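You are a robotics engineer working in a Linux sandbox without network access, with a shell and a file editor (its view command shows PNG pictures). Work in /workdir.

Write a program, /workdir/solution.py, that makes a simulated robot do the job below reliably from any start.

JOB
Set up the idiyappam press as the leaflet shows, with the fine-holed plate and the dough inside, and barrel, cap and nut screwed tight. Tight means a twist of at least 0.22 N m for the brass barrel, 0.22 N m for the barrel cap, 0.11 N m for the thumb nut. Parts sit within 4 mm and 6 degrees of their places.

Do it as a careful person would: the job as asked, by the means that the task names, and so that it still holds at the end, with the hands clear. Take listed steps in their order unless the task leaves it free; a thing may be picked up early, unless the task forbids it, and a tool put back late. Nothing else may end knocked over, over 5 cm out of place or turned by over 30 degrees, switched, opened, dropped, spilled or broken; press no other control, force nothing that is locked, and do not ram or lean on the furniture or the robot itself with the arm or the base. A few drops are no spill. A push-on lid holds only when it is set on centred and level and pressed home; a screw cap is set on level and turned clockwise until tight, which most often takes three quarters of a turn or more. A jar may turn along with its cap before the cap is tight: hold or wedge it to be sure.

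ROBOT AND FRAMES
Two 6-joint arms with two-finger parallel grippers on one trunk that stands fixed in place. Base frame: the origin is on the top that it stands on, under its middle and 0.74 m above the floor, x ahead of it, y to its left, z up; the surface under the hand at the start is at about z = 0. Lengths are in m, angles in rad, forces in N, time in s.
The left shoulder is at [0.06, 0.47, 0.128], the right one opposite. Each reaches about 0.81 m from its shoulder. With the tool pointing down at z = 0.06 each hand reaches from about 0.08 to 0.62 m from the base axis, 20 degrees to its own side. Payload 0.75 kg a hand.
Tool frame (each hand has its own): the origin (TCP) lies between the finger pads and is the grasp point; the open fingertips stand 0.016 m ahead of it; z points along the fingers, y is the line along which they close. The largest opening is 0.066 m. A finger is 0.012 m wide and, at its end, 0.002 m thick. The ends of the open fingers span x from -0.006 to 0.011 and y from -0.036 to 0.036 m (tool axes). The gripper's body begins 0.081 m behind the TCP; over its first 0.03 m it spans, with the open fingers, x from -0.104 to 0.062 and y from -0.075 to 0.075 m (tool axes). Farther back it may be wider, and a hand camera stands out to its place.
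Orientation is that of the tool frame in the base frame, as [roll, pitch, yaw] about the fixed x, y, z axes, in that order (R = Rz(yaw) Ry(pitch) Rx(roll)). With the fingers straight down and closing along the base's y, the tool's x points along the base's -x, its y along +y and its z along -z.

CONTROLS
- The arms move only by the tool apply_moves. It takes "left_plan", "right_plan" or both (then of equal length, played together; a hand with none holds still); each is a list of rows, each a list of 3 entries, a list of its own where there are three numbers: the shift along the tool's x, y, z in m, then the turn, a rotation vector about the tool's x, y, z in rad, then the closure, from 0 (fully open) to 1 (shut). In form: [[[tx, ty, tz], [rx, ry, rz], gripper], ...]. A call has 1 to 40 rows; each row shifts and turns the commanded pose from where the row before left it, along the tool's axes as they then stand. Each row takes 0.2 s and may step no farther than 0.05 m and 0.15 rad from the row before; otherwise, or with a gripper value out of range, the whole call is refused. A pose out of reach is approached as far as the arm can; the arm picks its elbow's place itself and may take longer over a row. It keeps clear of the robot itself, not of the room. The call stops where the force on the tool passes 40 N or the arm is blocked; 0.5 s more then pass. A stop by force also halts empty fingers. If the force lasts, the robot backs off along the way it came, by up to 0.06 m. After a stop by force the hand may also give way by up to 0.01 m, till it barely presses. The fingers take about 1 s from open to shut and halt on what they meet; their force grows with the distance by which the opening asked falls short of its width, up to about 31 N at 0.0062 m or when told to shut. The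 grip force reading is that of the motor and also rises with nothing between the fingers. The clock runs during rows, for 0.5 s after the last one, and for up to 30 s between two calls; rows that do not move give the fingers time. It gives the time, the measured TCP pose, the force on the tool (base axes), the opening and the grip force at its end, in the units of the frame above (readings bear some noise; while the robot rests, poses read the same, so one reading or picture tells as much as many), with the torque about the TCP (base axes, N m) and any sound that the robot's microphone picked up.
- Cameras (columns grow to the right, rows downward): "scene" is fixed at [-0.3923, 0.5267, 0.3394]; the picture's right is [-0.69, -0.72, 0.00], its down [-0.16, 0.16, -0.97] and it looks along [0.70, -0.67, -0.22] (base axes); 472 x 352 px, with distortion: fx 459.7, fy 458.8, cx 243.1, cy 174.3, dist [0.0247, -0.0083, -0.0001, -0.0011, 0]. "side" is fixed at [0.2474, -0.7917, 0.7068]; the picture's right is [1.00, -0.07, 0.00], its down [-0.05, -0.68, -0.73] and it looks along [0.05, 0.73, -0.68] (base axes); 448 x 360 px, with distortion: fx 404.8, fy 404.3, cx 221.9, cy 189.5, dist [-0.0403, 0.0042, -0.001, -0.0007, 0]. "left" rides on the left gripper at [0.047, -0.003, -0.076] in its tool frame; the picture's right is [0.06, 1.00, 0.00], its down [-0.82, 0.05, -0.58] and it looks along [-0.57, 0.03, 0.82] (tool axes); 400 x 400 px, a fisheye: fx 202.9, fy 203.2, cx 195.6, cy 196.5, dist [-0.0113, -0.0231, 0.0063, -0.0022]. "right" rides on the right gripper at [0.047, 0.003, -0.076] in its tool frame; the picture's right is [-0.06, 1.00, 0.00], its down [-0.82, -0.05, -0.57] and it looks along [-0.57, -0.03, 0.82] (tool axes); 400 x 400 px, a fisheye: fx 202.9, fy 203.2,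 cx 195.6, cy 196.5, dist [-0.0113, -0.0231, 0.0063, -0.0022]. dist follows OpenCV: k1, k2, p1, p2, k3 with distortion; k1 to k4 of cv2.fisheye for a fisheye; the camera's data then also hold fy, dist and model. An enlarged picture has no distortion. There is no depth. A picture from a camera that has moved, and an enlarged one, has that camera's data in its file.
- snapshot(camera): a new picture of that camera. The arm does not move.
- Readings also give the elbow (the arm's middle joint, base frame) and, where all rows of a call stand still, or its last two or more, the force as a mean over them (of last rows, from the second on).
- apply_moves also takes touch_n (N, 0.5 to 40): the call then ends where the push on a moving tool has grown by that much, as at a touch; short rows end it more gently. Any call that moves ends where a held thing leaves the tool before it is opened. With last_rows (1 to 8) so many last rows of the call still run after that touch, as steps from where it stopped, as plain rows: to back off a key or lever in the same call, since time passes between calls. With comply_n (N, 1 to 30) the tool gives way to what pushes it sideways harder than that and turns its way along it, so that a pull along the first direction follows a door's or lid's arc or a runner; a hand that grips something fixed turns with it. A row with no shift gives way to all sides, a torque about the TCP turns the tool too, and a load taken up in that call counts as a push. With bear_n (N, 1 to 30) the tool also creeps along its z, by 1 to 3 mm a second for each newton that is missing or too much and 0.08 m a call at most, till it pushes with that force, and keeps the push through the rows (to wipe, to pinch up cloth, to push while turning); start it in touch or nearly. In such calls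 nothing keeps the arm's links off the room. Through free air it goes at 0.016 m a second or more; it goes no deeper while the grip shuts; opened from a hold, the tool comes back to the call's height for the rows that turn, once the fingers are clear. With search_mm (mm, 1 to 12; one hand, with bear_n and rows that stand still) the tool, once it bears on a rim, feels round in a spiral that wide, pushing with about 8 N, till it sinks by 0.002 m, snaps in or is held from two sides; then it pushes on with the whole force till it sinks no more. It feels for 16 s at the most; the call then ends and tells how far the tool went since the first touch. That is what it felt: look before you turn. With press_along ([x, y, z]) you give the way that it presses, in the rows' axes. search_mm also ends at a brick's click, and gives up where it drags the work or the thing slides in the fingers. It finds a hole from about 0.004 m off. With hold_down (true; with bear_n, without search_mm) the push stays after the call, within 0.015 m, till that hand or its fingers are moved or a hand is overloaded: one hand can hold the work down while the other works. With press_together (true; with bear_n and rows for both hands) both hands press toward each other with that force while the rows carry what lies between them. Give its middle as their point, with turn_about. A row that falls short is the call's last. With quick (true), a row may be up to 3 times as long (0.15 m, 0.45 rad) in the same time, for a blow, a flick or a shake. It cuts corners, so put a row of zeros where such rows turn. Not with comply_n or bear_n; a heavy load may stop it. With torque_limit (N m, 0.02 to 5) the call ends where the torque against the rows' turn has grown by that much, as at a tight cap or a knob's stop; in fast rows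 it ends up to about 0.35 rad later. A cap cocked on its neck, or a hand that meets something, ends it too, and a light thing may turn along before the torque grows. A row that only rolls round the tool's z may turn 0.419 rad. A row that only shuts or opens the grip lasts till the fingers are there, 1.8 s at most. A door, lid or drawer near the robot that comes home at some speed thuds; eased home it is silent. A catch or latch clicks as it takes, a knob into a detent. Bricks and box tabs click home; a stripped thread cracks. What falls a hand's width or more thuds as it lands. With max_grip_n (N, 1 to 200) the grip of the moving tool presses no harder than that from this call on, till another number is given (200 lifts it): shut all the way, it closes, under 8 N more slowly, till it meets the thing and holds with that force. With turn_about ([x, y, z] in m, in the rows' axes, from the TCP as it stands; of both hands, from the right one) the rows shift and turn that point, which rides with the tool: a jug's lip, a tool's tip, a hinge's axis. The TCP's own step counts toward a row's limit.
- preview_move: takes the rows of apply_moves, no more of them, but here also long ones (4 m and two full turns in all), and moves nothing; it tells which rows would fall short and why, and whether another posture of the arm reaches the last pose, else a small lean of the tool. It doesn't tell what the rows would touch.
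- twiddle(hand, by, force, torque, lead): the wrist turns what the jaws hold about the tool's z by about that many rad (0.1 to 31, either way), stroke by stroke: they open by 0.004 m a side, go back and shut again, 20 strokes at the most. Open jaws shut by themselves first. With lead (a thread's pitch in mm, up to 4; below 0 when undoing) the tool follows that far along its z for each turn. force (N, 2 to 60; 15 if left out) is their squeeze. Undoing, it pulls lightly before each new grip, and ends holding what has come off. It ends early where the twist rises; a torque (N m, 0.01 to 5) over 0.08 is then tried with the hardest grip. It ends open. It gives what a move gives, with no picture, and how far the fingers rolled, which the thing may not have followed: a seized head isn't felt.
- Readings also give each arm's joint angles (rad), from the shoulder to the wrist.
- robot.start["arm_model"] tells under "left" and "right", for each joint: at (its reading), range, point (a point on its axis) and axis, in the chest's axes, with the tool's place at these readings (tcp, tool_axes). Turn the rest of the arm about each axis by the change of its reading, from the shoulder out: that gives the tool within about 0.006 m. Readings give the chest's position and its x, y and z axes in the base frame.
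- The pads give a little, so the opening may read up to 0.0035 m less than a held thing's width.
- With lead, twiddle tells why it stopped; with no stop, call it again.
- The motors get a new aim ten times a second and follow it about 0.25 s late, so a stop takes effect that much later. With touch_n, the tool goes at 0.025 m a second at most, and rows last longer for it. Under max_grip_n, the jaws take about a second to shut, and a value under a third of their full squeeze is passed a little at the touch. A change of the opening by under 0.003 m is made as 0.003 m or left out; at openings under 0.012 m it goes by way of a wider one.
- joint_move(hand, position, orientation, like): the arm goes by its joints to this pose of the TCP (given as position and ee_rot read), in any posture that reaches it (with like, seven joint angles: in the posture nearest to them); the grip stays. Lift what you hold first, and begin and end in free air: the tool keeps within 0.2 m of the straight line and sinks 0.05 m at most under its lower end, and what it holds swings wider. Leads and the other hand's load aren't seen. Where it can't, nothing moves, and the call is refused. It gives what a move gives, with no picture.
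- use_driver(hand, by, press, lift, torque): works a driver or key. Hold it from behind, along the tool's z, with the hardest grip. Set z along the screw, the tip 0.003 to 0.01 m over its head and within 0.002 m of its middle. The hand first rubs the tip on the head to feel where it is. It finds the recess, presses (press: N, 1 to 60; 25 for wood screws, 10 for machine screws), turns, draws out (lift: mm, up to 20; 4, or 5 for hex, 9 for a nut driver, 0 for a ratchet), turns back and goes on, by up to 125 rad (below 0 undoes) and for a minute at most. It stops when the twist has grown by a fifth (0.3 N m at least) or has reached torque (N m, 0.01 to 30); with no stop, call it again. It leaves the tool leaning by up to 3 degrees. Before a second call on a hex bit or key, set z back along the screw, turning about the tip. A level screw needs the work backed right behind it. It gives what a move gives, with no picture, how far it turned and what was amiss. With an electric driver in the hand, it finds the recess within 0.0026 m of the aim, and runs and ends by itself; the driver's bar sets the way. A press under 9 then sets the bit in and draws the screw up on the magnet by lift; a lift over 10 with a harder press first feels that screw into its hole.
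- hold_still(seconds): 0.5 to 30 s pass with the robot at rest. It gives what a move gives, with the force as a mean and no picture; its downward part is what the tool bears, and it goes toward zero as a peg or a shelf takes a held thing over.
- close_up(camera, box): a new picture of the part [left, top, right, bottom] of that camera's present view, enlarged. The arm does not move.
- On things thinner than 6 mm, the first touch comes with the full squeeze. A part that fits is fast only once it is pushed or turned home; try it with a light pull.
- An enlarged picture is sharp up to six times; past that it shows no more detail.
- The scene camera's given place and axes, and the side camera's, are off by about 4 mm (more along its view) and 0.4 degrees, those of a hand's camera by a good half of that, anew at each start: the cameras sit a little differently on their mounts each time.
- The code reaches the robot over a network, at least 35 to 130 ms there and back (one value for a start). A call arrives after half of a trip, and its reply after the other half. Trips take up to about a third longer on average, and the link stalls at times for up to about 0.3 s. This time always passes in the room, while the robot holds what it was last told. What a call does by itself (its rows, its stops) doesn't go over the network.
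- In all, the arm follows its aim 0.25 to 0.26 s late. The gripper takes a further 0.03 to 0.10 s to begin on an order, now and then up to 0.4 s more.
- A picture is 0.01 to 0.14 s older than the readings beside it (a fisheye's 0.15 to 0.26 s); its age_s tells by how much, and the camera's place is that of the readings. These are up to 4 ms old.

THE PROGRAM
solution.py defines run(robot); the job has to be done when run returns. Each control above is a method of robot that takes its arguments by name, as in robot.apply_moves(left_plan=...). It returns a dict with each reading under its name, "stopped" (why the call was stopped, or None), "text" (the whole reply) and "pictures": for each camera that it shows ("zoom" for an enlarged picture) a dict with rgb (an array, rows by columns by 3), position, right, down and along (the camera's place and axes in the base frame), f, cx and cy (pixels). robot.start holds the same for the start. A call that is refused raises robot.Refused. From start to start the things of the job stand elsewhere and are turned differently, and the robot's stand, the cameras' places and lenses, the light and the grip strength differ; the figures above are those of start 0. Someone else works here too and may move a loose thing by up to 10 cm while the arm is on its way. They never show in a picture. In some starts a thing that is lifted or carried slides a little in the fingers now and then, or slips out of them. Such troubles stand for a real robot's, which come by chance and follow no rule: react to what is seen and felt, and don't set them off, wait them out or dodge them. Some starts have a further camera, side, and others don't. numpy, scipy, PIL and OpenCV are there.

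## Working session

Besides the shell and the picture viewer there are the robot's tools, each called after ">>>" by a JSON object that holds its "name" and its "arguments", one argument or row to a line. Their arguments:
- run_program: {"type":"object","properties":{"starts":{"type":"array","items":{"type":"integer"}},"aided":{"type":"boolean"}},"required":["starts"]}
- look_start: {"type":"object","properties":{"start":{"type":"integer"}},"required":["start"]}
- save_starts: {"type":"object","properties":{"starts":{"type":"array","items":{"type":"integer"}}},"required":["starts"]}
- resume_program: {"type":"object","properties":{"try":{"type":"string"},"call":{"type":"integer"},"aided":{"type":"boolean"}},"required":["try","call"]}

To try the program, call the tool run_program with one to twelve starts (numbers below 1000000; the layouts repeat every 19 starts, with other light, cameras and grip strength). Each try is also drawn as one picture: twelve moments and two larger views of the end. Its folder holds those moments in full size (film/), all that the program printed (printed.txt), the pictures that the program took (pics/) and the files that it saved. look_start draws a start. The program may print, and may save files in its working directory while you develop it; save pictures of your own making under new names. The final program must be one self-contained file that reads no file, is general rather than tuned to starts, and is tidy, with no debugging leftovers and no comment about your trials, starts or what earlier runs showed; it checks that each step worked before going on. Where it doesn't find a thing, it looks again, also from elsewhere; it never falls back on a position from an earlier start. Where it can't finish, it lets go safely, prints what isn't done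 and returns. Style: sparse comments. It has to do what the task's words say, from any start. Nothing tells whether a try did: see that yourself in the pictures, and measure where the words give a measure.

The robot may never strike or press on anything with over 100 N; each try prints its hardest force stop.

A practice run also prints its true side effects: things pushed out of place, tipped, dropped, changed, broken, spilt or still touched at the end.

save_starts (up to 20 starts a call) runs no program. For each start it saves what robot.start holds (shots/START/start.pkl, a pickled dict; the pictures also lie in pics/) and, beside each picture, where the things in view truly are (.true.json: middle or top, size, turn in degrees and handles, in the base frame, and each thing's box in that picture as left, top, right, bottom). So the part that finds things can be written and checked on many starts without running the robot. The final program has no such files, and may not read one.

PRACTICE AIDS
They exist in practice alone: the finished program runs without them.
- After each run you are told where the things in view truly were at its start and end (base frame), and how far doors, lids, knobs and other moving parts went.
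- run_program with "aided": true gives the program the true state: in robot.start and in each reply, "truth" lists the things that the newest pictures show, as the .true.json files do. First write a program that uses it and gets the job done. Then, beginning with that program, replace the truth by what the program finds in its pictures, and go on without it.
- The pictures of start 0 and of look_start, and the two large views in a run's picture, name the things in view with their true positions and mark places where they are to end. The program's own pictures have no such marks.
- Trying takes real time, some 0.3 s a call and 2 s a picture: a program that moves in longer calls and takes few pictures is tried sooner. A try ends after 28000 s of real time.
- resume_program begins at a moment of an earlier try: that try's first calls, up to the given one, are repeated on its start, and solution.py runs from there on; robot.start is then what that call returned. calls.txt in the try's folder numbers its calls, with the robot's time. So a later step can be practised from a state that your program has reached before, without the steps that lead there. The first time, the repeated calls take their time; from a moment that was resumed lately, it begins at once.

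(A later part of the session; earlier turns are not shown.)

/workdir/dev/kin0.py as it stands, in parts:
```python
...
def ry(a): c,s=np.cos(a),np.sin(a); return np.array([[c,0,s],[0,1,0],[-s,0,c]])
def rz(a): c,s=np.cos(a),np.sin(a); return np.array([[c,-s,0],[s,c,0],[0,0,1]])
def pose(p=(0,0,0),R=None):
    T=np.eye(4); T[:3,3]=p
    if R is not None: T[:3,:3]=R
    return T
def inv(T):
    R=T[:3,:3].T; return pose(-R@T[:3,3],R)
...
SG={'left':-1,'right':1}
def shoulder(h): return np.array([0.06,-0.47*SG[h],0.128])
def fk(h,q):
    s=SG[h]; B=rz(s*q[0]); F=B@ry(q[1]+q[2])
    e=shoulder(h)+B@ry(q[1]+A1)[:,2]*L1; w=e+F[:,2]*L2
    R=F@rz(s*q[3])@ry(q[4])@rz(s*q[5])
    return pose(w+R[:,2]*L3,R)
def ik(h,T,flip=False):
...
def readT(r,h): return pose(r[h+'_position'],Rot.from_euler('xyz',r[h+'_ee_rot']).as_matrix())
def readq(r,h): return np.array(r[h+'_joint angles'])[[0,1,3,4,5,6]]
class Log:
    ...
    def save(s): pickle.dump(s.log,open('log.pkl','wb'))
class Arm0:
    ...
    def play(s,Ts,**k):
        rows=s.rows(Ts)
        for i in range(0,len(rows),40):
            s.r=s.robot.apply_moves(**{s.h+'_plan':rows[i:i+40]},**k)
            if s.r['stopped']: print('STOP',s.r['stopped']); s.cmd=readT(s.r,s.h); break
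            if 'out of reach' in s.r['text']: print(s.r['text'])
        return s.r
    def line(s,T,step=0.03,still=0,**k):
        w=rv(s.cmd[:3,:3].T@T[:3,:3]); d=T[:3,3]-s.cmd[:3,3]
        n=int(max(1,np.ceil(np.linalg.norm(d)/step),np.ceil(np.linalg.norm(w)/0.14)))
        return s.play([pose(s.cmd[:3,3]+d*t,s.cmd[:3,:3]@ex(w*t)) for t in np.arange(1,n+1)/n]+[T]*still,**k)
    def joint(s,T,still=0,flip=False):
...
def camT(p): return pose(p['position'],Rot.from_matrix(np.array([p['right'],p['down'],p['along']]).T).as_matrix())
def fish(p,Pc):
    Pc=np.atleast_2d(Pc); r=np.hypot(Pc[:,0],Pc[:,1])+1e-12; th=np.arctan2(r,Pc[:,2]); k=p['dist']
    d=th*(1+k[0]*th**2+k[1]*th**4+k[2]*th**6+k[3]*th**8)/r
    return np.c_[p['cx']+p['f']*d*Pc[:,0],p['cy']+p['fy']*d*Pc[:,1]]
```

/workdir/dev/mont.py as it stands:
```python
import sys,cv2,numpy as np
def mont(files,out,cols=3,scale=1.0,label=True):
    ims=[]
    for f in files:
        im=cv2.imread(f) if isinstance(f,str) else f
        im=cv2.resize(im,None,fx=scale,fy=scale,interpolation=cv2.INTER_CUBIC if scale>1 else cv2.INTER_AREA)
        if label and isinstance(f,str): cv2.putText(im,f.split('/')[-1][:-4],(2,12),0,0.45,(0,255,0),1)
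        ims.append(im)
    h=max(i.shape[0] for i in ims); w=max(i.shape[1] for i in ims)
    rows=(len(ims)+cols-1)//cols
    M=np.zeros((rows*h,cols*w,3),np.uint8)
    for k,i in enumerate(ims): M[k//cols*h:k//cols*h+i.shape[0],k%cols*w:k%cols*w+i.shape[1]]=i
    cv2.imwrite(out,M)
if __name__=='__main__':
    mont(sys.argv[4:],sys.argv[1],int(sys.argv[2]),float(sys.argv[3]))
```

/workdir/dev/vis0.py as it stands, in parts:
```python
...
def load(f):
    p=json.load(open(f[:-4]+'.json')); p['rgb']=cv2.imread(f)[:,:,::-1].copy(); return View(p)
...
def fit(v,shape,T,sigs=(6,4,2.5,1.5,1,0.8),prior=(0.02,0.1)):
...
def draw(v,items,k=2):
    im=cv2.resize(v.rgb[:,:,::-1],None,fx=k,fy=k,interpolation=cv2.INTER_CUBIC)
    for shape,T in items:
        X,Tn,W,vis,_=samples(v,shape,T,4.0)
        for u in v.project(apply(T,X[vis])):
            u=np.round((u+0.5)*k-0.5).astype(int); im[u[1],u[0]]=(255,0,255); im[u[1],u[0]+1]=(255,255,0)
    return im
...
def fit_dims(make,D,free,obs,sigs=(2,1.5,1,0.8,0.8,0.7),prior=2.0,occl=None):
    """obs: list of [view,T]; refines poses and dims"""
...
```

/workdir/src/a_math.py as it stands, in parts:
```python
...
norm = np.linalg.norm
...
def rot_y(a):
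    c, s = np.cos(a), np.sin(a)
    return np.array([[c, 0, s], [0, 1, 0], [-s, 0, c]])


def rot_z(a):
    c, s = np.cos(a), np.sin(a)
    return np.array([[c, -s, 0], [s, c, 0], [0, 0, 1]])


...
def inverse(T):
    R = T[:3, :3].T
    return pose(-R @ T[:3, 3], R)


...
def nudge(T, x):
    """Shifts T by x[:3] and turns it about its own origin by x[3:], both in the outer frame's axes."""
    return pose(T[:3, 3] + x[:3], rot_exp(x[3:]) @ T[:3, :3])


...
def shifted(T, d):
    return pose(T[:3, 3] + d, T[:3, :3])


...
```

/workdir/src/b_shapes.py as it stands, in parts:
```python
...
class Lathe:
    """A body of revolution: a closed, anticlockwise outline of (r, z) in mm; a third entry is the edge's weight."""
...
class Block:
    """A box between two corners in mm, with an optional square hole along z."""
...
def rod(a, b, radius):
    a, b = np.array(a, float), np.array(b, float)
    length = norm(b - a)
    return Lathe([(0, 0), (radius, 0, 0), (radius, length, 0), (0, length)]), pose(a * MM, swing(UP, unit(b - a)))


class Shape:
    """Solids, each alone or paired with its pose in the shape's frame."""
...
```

```bash
cd /workdir; cat > solution.py <<'E'
import sys; sys.path.insert(0,'/workdir/dev')
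from kin0 import *
def box_for(p,Tc,c,rad):
    d=(c-Tc[:3,3])@Tc[:3,:3]; u=np.cross(d,[0,1,0]); u/=np.linalg.norm(u); w=np.cross(d,u); w/=np.linalg.norm(w)
    uv=fish(p,d+rad*np.array([u,-u,w,-w])); lo=np.clip(uv.min(0),0,390); hi=np.clip(uv.max(0),10,400)
    return [int(lo[0]),int(lo[1]),int(hi[0]),int(hi[1])]
def run(robot):
    robot=Log(robot)
    try: go(robot)
    finally: robot.save()
def go(robot):
    tr={t['name']:t for t in robot.start['truth']}
    A={h:Arm0(robot,h) for h in SG}
    park={h:pose([0.3,-0.5*SG[h],0.24],ry(np.pi)) for h in SG}
    M={h:inv(readT(robot.start,h))@camT(robot.start['pictures'][h]) for h in SG}
    for h in SG: A[h].joint(park[h])
    for h in SG:
        a=A[h]; a.joint(pose([0.3,-0.6*SG[h],0.10],ry(np.pi+0.4)))
        for g in (0,0.3,0.6,0.85,0):
            a.g=g; a.play([a.cmd]*5); w=a.r[h+'_gripper_width']
            robot.close_up(camera=h,box=[0,0,400,400])
            robot.close_up(camera=h,box=[100,130,300,330])
            for s in(-1,1): robot.close_up(camera=h,box=[int(196+s*w*1000-30),150,int(196+s*w*1000+30),210])
        a.joint(park[h])
    for h,names in(('right',[('press stand',0.06,0.045),('barrel cap',0.012,0.04),('brass plunger',0.05,0.06),('brass plunger',0.09,0.02),('cross handle',0.008,0.075),('cross handle',0.008,0.02),('thumb nut',0.01,0.025)]),('left',[('fine-holed plate',0.026,0.035),('dough roll',0.025,0.06),('brass barrel',0.03,0.06),('plate rest',0.01,0.13)])):
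        a=A[h]; pic=robot.start['pictures'][h]
        for name,z,rad in names:
            c=np.r_[tr[name]['centre'][:2],z]; az=np.arctan2(*(c-shoulder(h))[1::-1]); n=0
            for yaw,tilt,dist in((0,0,0.1),(2.1,0.25,0.11),(-2.1,0.25,0.11),(1.0,0.6,0.12),(-1.0,0.6,0.12),(0,0.8,0.14),(0,-0.7,0.14),(3.0,-0.5,0.12)):
                R=rz(az+yaw*(tilt>0))@ry(np.pi-tilt)@rz(0 if tilt>0 else yaw)
                dist=max(dist,rad*1.3)
                T=pose(c-R@[0.035,0,dist-0.04],R); 
                T[2,3]=max(T[2,3],0.125 if name in('brass plunger','barrel cap','press stand') else 0.085)
                q=ik(h,T)
                if q is None or abs(q[0])>1.28 or q[4]>2.1 or q[4]<0.2 or q[2]<0.3 or abs(q[5])>2.95 or T[0,3]>0.5: continue
                up=lambda T:pose(np.r_[T[:2,3],max(T[2,3],0.16)],T[:3,:3])
                if ik(h,up(T)) is None: continue
                a.line(up(a.cmd)); a.joint(up(T)); a.line(T,still=2); n+=1
                robot.close_up(camera=h,box=box_for(pic,readT(a.r,h)@M[h],c,rad+0.008)); robot.log[-1][1]['name']=name
            print(name,n)
        a.line(up(a.cmd)); a.joint(park[h])
E
```

```text
(no output)
```

>>> {"name": "run_program", "arguments": {
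  "starts": [0],
  "aided": true
}}

```text
start 0: the program ran to its end; ended at 404 s after 284 calls; force stops 0; side effects: none; picture: runs/007_start0/film.png
truly, at the start (base frame, m): press stand middle [0.288, -0.08, 0.036], turned -119.0 degrees; fine-holed plate middle [0.416, 0.177, 0.026], turned -92.0 degrees; dough roll middle [0.211, 0.283, 0.027], turned -58.0 degrees; brass plunger middle [0.253, -0.29, 0.053], turned 158.0 degrees; cross handle middle [0.437, -0.178, 0.008], turned -89.0 degrees; brass barrel middle [0.24, 0.124, 0.029], turned 37.0 degrees; barrel cap middle [0.287, -0.397, 0.012], turned 59.0 degrees; thumb nut middle [0.536, -0.312, 0.01], turned -102.0 degrees; slotted plate middle [0.413, 0.097, 0.026], turned -62.0 degrees; plate rest middle [0.416, 0.177, 0.011], turned -92.0 degrees; star plate middle [0.418, 0.257, 0.026], turned -92.0 degrees; leaflet middle [0.645, -0.022, 0.133], turned -84.0 degrees; steel saucer middle [0.211, 0.283, 0.006], turned -58.0 degrees
truly, at the end (base frame, m): press stand middle [0.234, -0.139, 0.036], turned -123.0 degrees; fine-holed plate middle [0.416, 0.177, 0.026], turned -92.0 degrees; dough roll middle [0.211, 0.283, 0.027], turned -58.0 degrees; brass plunger middle [0.253, -0.29, 0.053], turned 158.0 degrees; cross handle middle [0.437, -0.178, 0.008], turned -89.0 degrees; brass barrel middle [0.24, 0.124, 0.029], turned 37.0 degrees; barrel cap middle [0.287, -0.397, 0.012], turned 59.0 degrees; thumb nut middle [0.536, -0.312, 0.01], turned -102.0 degrees; steel saucer middle [0.211, 0.283, 0.006], turned -58.0 degrees; star plate middle [0.418, 0.257, 0.026], turned -92.0 degrees; plate rest middle [0.416, 0.177, 0.011], turned -92.0 degrees; steel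 canister middle [0.69, 0.52, 0.068], turned -76.0 degrees
press stand 5
barrel cap 7
brass plunger 7
brass plunger 7
cross handle 5
cross handle 5
thumb nut 0
fine-holed plate 5
dough roll 6
brass barrel 4
plate rest 5
```

```bash
cd /workdir; python3 dev/mont.py /tmp/m.png 4 1 $(ls runs/007_start0/pics/*zoom.png | head -16)
```

```text
(no output)
```

View /tmp/m.png

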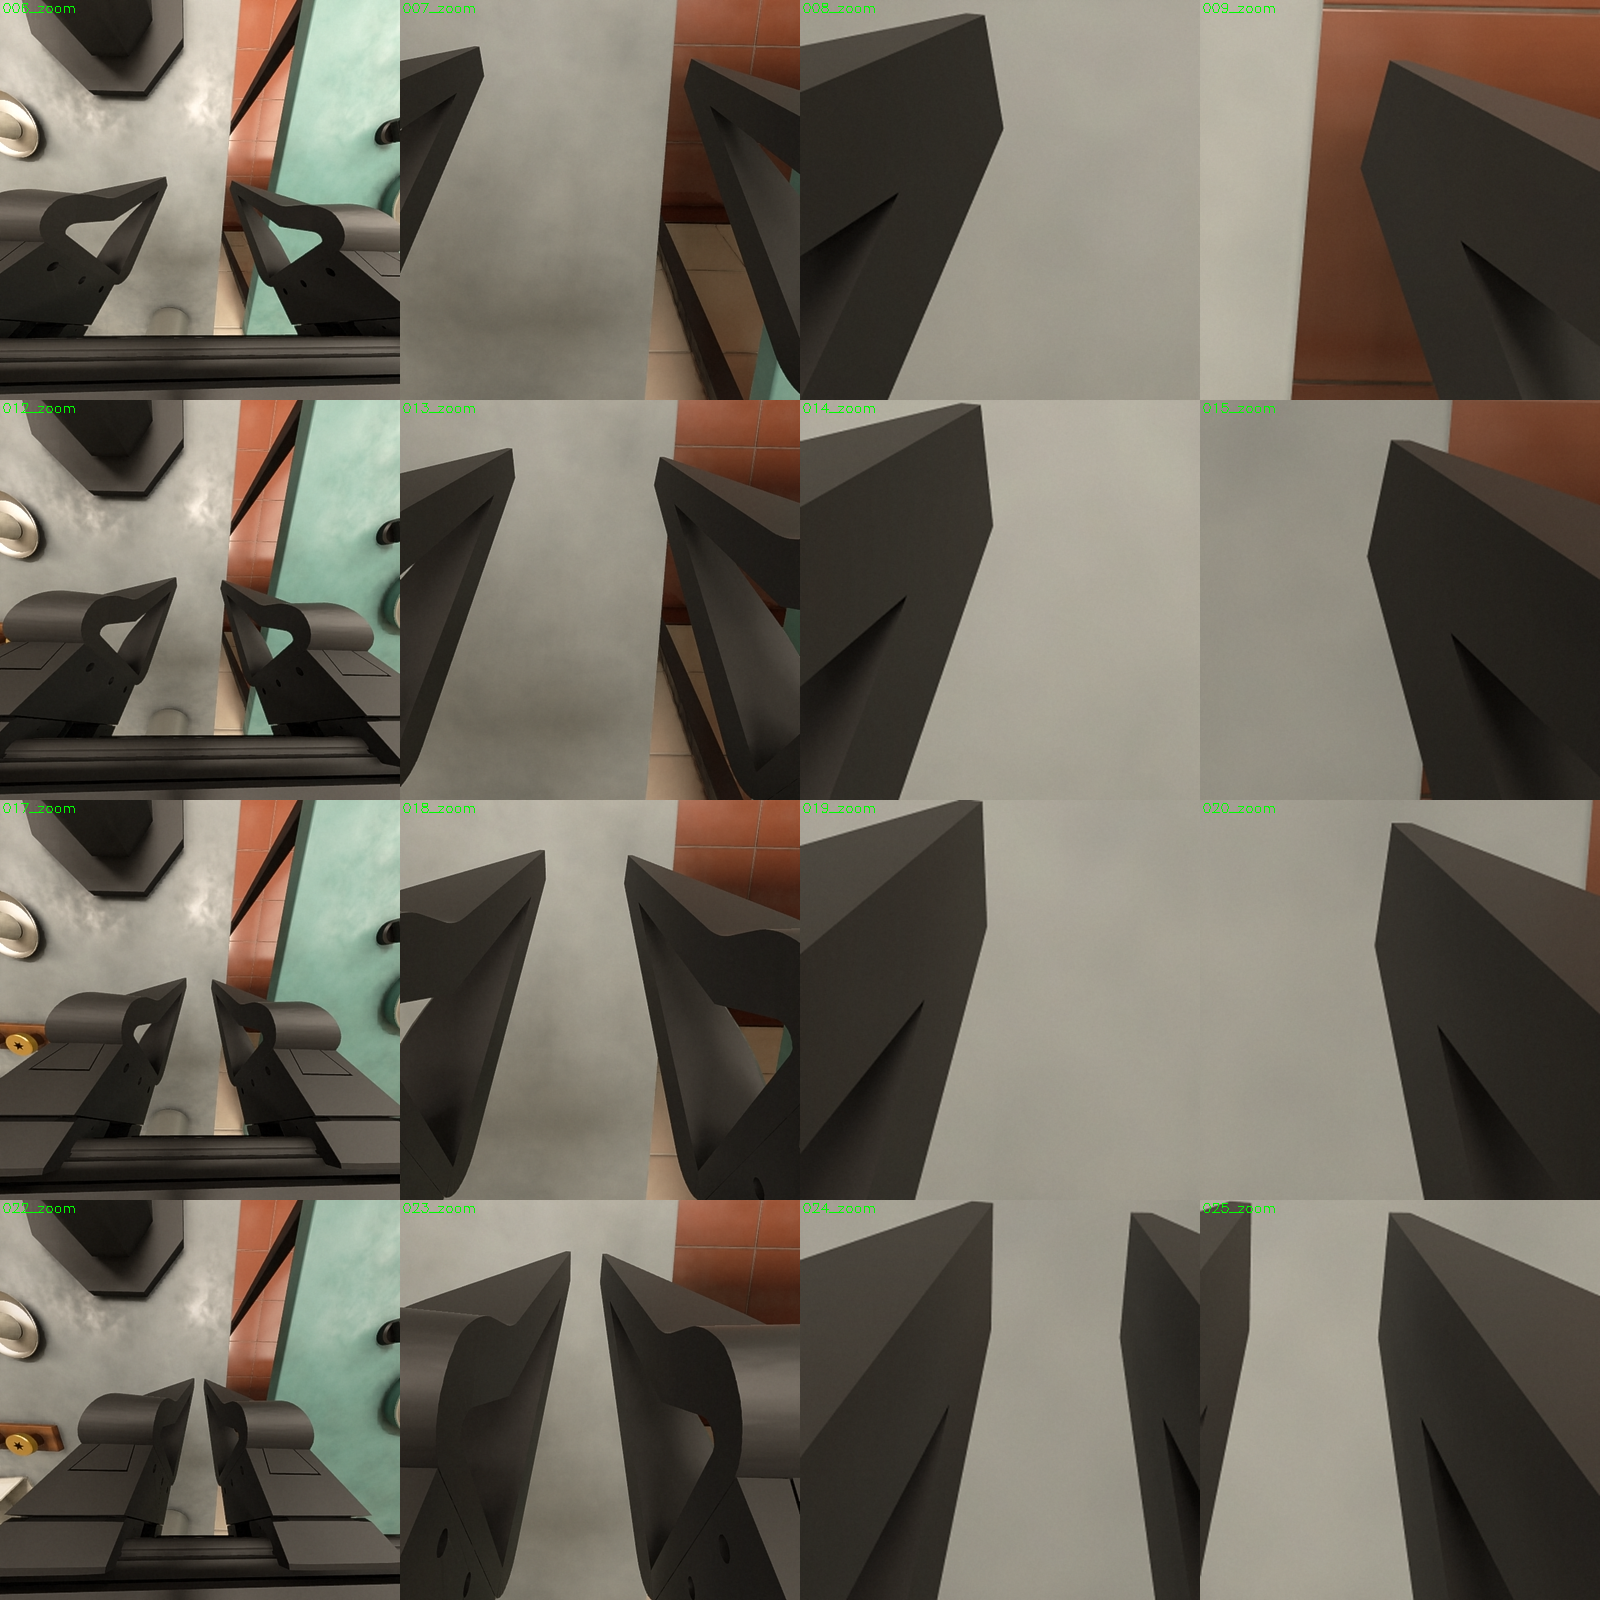

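```bash
cd /workdir; python3 - <<'E'
import sys,pickle; sys.path.insert(0,'dev')
from mont import mont
L=pickle.load(open('runs/007_start0/log.pkl','rb'))
F={}
for n,k,r in L:
    if 'name' in k: F.setdefault(k['name'],[]).append('runs/007_start0/pics/'+r['pictures']['zoom']['file'])
mont(F['press stand'][:4]+[F['barrel cap'][i] for i in(0,1,3,5)]+[F['brass plunger'][i] for i in(0,5,7,12)]+[F['cross handle'][i] for i in(0,3,5,8)],'/tmp/m.png',4,1)
mont(F['fine-holed plate'][:4]+F['dough roll'][2:6]+F['brass barrel'][:4]+F['plate rest'][:4],'/tmp/m2.png',4,1)
E
```

```text
(no output)
```

View /tmp/m.png

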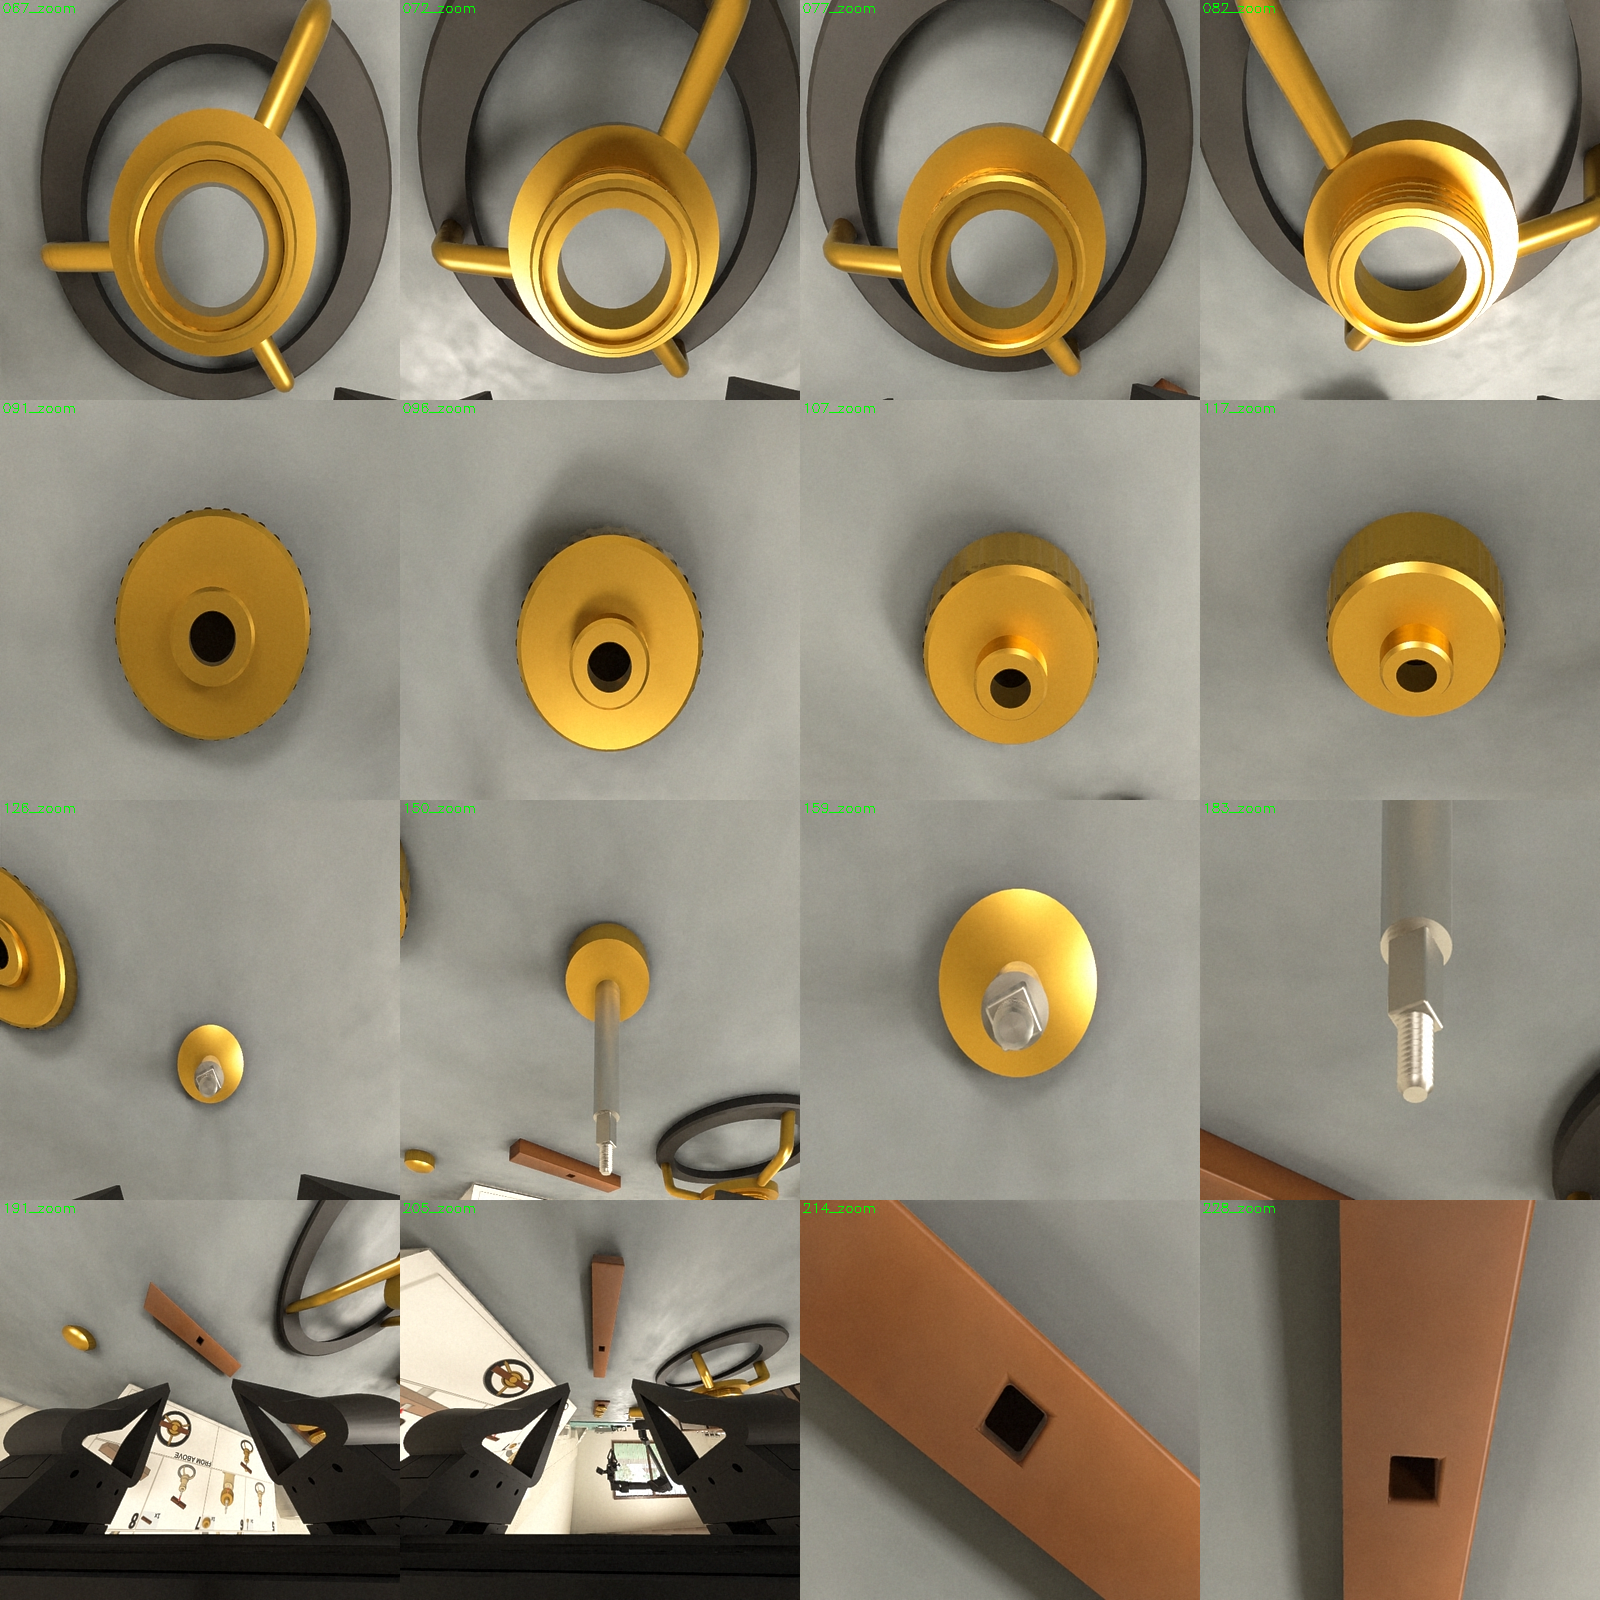

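View /tmp/m2.png

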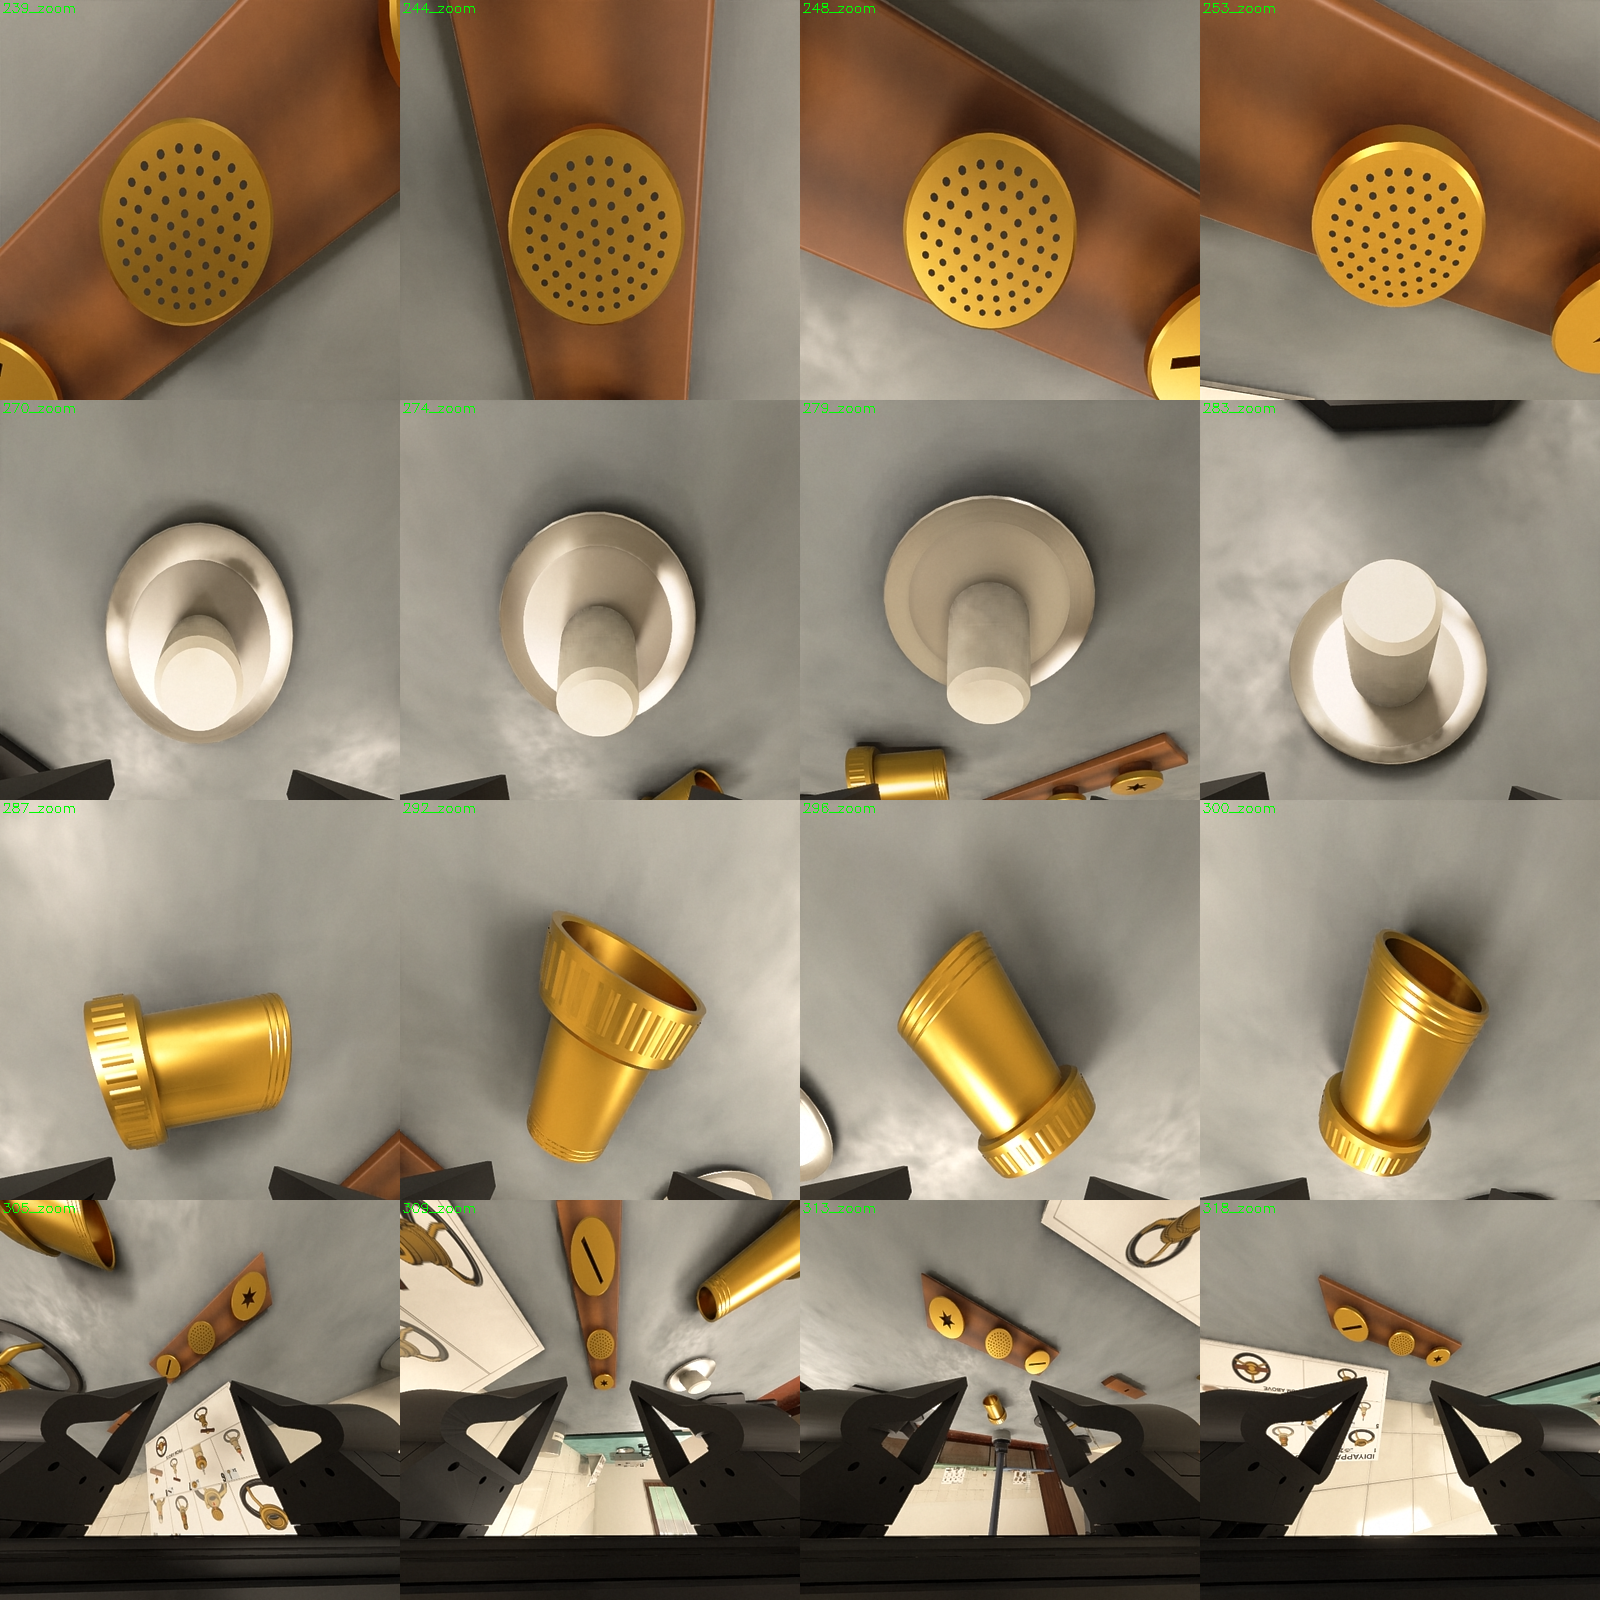

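```bash
cd /workdir; cat > dev/t7.py <<'E'
exec(open('/workdir/dev/vis0.py').read())
import kin0
CAL={'left':([0.19,0.26,0.17,-0.67,-0.67,-1.72],[-2.6,1,3.4,-0.17,-0.03,0]),'right':([0.31,0.12,0.5,-0.58,-1.15,-2.67],[-0.1,0.5,2.8,0.18,0.03,-0.19])}
def views(run):
    L=pickle.load(open(f'/workdir/runs/{run}/log.pkl','rb')); V={}
    for n,k,r in L:
        if n=='apply_moves': last=r
        if 'name' in k:
            h=k['camera']; v=load(f'/workdir/runs/{run}/pics/'+r['pictures']['zoom']['file']); Tr=kin0.readT(last,h); q=kin0.readq(last,h)
            c=CAL[h]; M=nudge(inverse(Tr)@v.T,np.r_[np.array(c[1][:3])*1e-3,np.radians(c[1][3:])])
            v.T=kin0.fk(h,q+np.radians(c[0]))@inverse(kin0.fk(h,q))@Tr@M
            V.setdefault(k['name'],[]).append(v)
    return V
def stand(d):
    legs=[]
    for k in range(3):
        R=rot_z(k*2*np.pi/3+np.pi/2)
        legs+=[rod(R@[37,0,d['l1z']],R@[61,0,d['l2z']],d['lr']),rod(R@[d['l3r'],0,31],R@[d['l4r'],0,11],d['lr'])]
    return Shape(Lathe([(d['ri'],0),(80,0),(80,d['h1'],0.5),(d['r2'],d['h2'],0.5),(d['ri'],d['h2'])]),
       Lathe([(d['hole'],d['f0']),(d['fr'],d['f0']),(d['fr'],d['f1']),(d['nr'],d['f1'],0.3),(d['nr'],d['n1'],0.3),(d['nr2'],d['top'],0.3),(d['rr'],d['top'],0.5),(d['rr'],d['rz'],0.5),(d['hole'],d['rz'])]),*legs)
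def cap(d): return Shape(Lathe([(25,0,0),(d['R'],0),(d['R'],d['h1']),(d['r1'],d['h2']),(d['rb'],d['h2']),(d['rb'],d['h3']),(d['r3'],24),(d['rh'],24),(d['rh'],d['h4']),(25,d['h4'],0)]))
def plate(d): return Shape(Lathe([(0,0),(d['r0'],0),(23,d['h0']),(23,d['h1']),(d['r1'],8),(0,8)]))
def dough(d): return Shape(Lathe([(0,0),(d['r0'],0),(d['R'],d['h0']),(d['R'],d['h1']),(d['r1'],45),(0,45)]))
def barrel(d): return Shape(Lathe([(d['ci'],0),(d['c0'],0),(d['C'],d['z0']),(d['C'],d['z1']),(d['c1'],d['z2']),(d['R'],d['z2']),(d['R'],d['z3']),(d['r3'],80),(d['bore'],80),(d['bore'],d['zs']),(d['ci'],d['zs'])]))
def plunger(d): return Shape(Lathe([(0,0),(d['R'],0),(d['R'],d['h1']),(d['r'],d['h2']),(d['r'],d['h3']),(0,d['h3'])]),Block([-d['s'],-d['s'],d['h3']],[d['s'],d['s'],d['h4']]),Lathe([(0,d['h4']),(d['rs'],d['h4']),(d['rs'],d['h5'],0.3),(d['rt'],105),(0,105)]))
def handle(d): return Shape(Block([-70,-d['w'],0],[70,d['w'],d['h']],d['hole']))
def nut(d): return Shape(Lathe([(0,0),(d['R'],0),(d['R'],d['h1']),(d['r1'],d['h2'],0.0),(0,19)]))
P={'press stand':(stand,dict(l1z=52,l2z=41,l3r=68,l4r=71,lr=4.8,ri=62,h1=8,r2=78,h2=10,hole=19,f0=51,fr=36,f1=60,nr=27.5,n1=70.5,nr2=26,top=72,rr=24,rz=68),[0.288,-0.08,0],-119,[9,14]),
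 'barrel cap':(cap,dict(R=28.2,h1=16,r1=26.7,h2=17.5,rb=11.5,h3=22.5,r3=10,rh=6.6,h4=14),[0.287,-0.397,0],0,[16]),
 'fine-holed plate':(plate,dict(r0=22,h0=1,h1=7,r1=22),[0.416,0.177,0.022],0,[12]),
 'dough roll':(dough,dict(r0=16.5,h0=3,R=19.5,h1=42,r1=16.5),[0.211,0.283,0.0045],0,[13]),
 'brass barrel':(barrel,dict(ci=28,c0=30,C=31.2,z0=1,z1=18,c1=29.5,z2=20,R=24.5,z3=79,r3=23.5,bore=21.5,zs=16),None,0,[10,19]),
 'brass plunger':(plunger,dict(R=20.5,h1=8,r=6,h2=12,h3=78,s=3.5,h4=91.3,rs=3,h5=103.5,rt=2),[0.253,-0.29,0],158,[11,15]),
 'cross handle':(handle,dict(w=12,h=16,hole=8),[0.437,-0.178,0],-89,[17]),
 'thumb nut':(nut,dict(R=14,h1=13,r1=9,h2=17),[0.536,-0.312,0],0,[9,18])}
if __name__=='__main__':
  V=views('007_start0')
  for name in sys.argv[1:]:
    name=[n for n in P if name in n][0]
    make,D,c,yaw,ext=P[name]; S=make(D); obs=[]
    W=pose(c,rot_z(np.radians(yaw))) if c else pose([0.24,0.124,0.029],rot_z(np.radians(37))@rot_y(np.radians(97)))@pose([0,0,-0.04])
    if name=='brass barrel':
        best=max(((fit(V[name][0],S,inverse(V[name][0].T)@Wk,(16,10,6,3,1.5))[1],k,Wk) for k in range(4) for Wk in [pose([0.24,0.124,0.029],rot_z(np.radians(37+90*k))@rot_y(np.radians(97)))@pose([0,0,-0.04])]),key=lambda x:x[0]); print(best[:2]); W=best[2]
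    for v in V.get(name,[])[:4 if name=='press stand' else 99]+[load(f'/workdir/runs/003_start0/pics/{i:03d}_zoom.png') for i in ext]:
        T0=inverse(v.T)@W; far=norm(T0[:3,3])>0.5
        T,q,H=max((fit(v,S,shifted(T0,np.r_[d,0]*0.003*far),(10,6,4,2.5,1.5,1) if far else (4,2.5,1.5,1),(0.005,0.003 if far and name!='brass barrel' else 0.01)) for d in ([[i,j] for i in(-2,0,2) for j in(-2,0,2)] if far else [[0,0]])),key=lambda x:x[1]); obs.append([v,T]); print(round(q,2),end=' ')
    D=fit_dims(make,D,list(D),obs,sigs=(1.5,1.2,1,0.8,0.8,0.7),prior=0.3); S=make(D)
    sel=obs[-len(ext):]+obs[-len(ext)-1::-2]
    mont([draw(v,[(S,T)],2)[:800,:800] for v,T in sel[:4]],f'/tmp/f_{name.split()[-1]}.png',2,1)
E
python3 dev/t7.py stand cap plate dough 'brass barrel' plunger handle nut
```

```text
0.79 0.79 0.78 0.74 0.7 0.68 6 views l1z=51.67(0.06), l2z=42.49(0.06), l3r=67.78(0.06), l4r=70.90(0.06), lr=4.83(0.01), ri=62.05(0.02), h1=7.59(0.04), r2=78.15(0.02), h2=9.66(0.03), hole=18.94(0.01), f0=49.77(0.04), fr=36.03(0.01), f1=58.78(0.04), nr=27.54(0.02), n1=69.91(0.05), nr2=26.55(0.02), top=70.15(0.05), rr=23.58(0.02), rz=66.80(0.04)
0.63 0.72 0.72 0.71 0.74 0.74 0.72 0.68 8 views R=28.53(0.07), h1=15.24(0.03), r1=27.10(0.06), h2=17.16(0.03), rb=12.08(0.03), h3=23.06(0.04), r3=11.00(0.03), rh=6.60(0.02), h4=14.14(0.07)
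0.79 0.77 0.76 0.8 0.82 0.82 6 views r0=21.79(0.11), h0=0.70(0.04), h1=6.67(0.03), r1=22.07(0.01)
0.71 0.71 0.72 0.76 0.78 0.76 0.76 7 views r0=16.48(0.18), h0=2.87(0.10), R=19.56(0.09), h1=41.89(0.04), r1=16.32(0.08)
(np.float64(0.6856777462429622), 0)
0.64 0.68 0.66 0.71 0.65 0.68 0 views ci=28.00(0.30), c0=30.00(0.30), C=31.20(0.30), z0=1.00(0.30), z1=18.00(0.30), c1=29.50(0.30), z2=20.00(0.30), R=24.50(0.30), z3=79.00(0.30), r3=23.50(0.30), bore=21.50(0.30), zs=16.00(0.30)
0.76 0.8 0.74 0.79 0.77 0.76 0.77 0.79 0.78 0.77 0.81 0.79 0.75 0.8 0.7 0.77 16 views R=20.34(0.04), h1=7.82(0.06), r=5.98(0.01), h2=10.96(0.08), h3=77.79(0.05), s=3.43(0.01), h4=91.41(0.04), rs=2.96(0.01), h5=103.54(0.07), rt=1.98(0.01)
0.75 0.74 0.82 0.86 0.83 0.64 0.74 0.77 0.81 0.78 0.83 11 views w=12.05(0.04), h=15.58(0.13), hole=8.25(0.03)
0.72 0.82 2 views R=14.23(0.10), h1=12.37(0.11), r1=9.17(0.27), h2=17.18(0.26)
```

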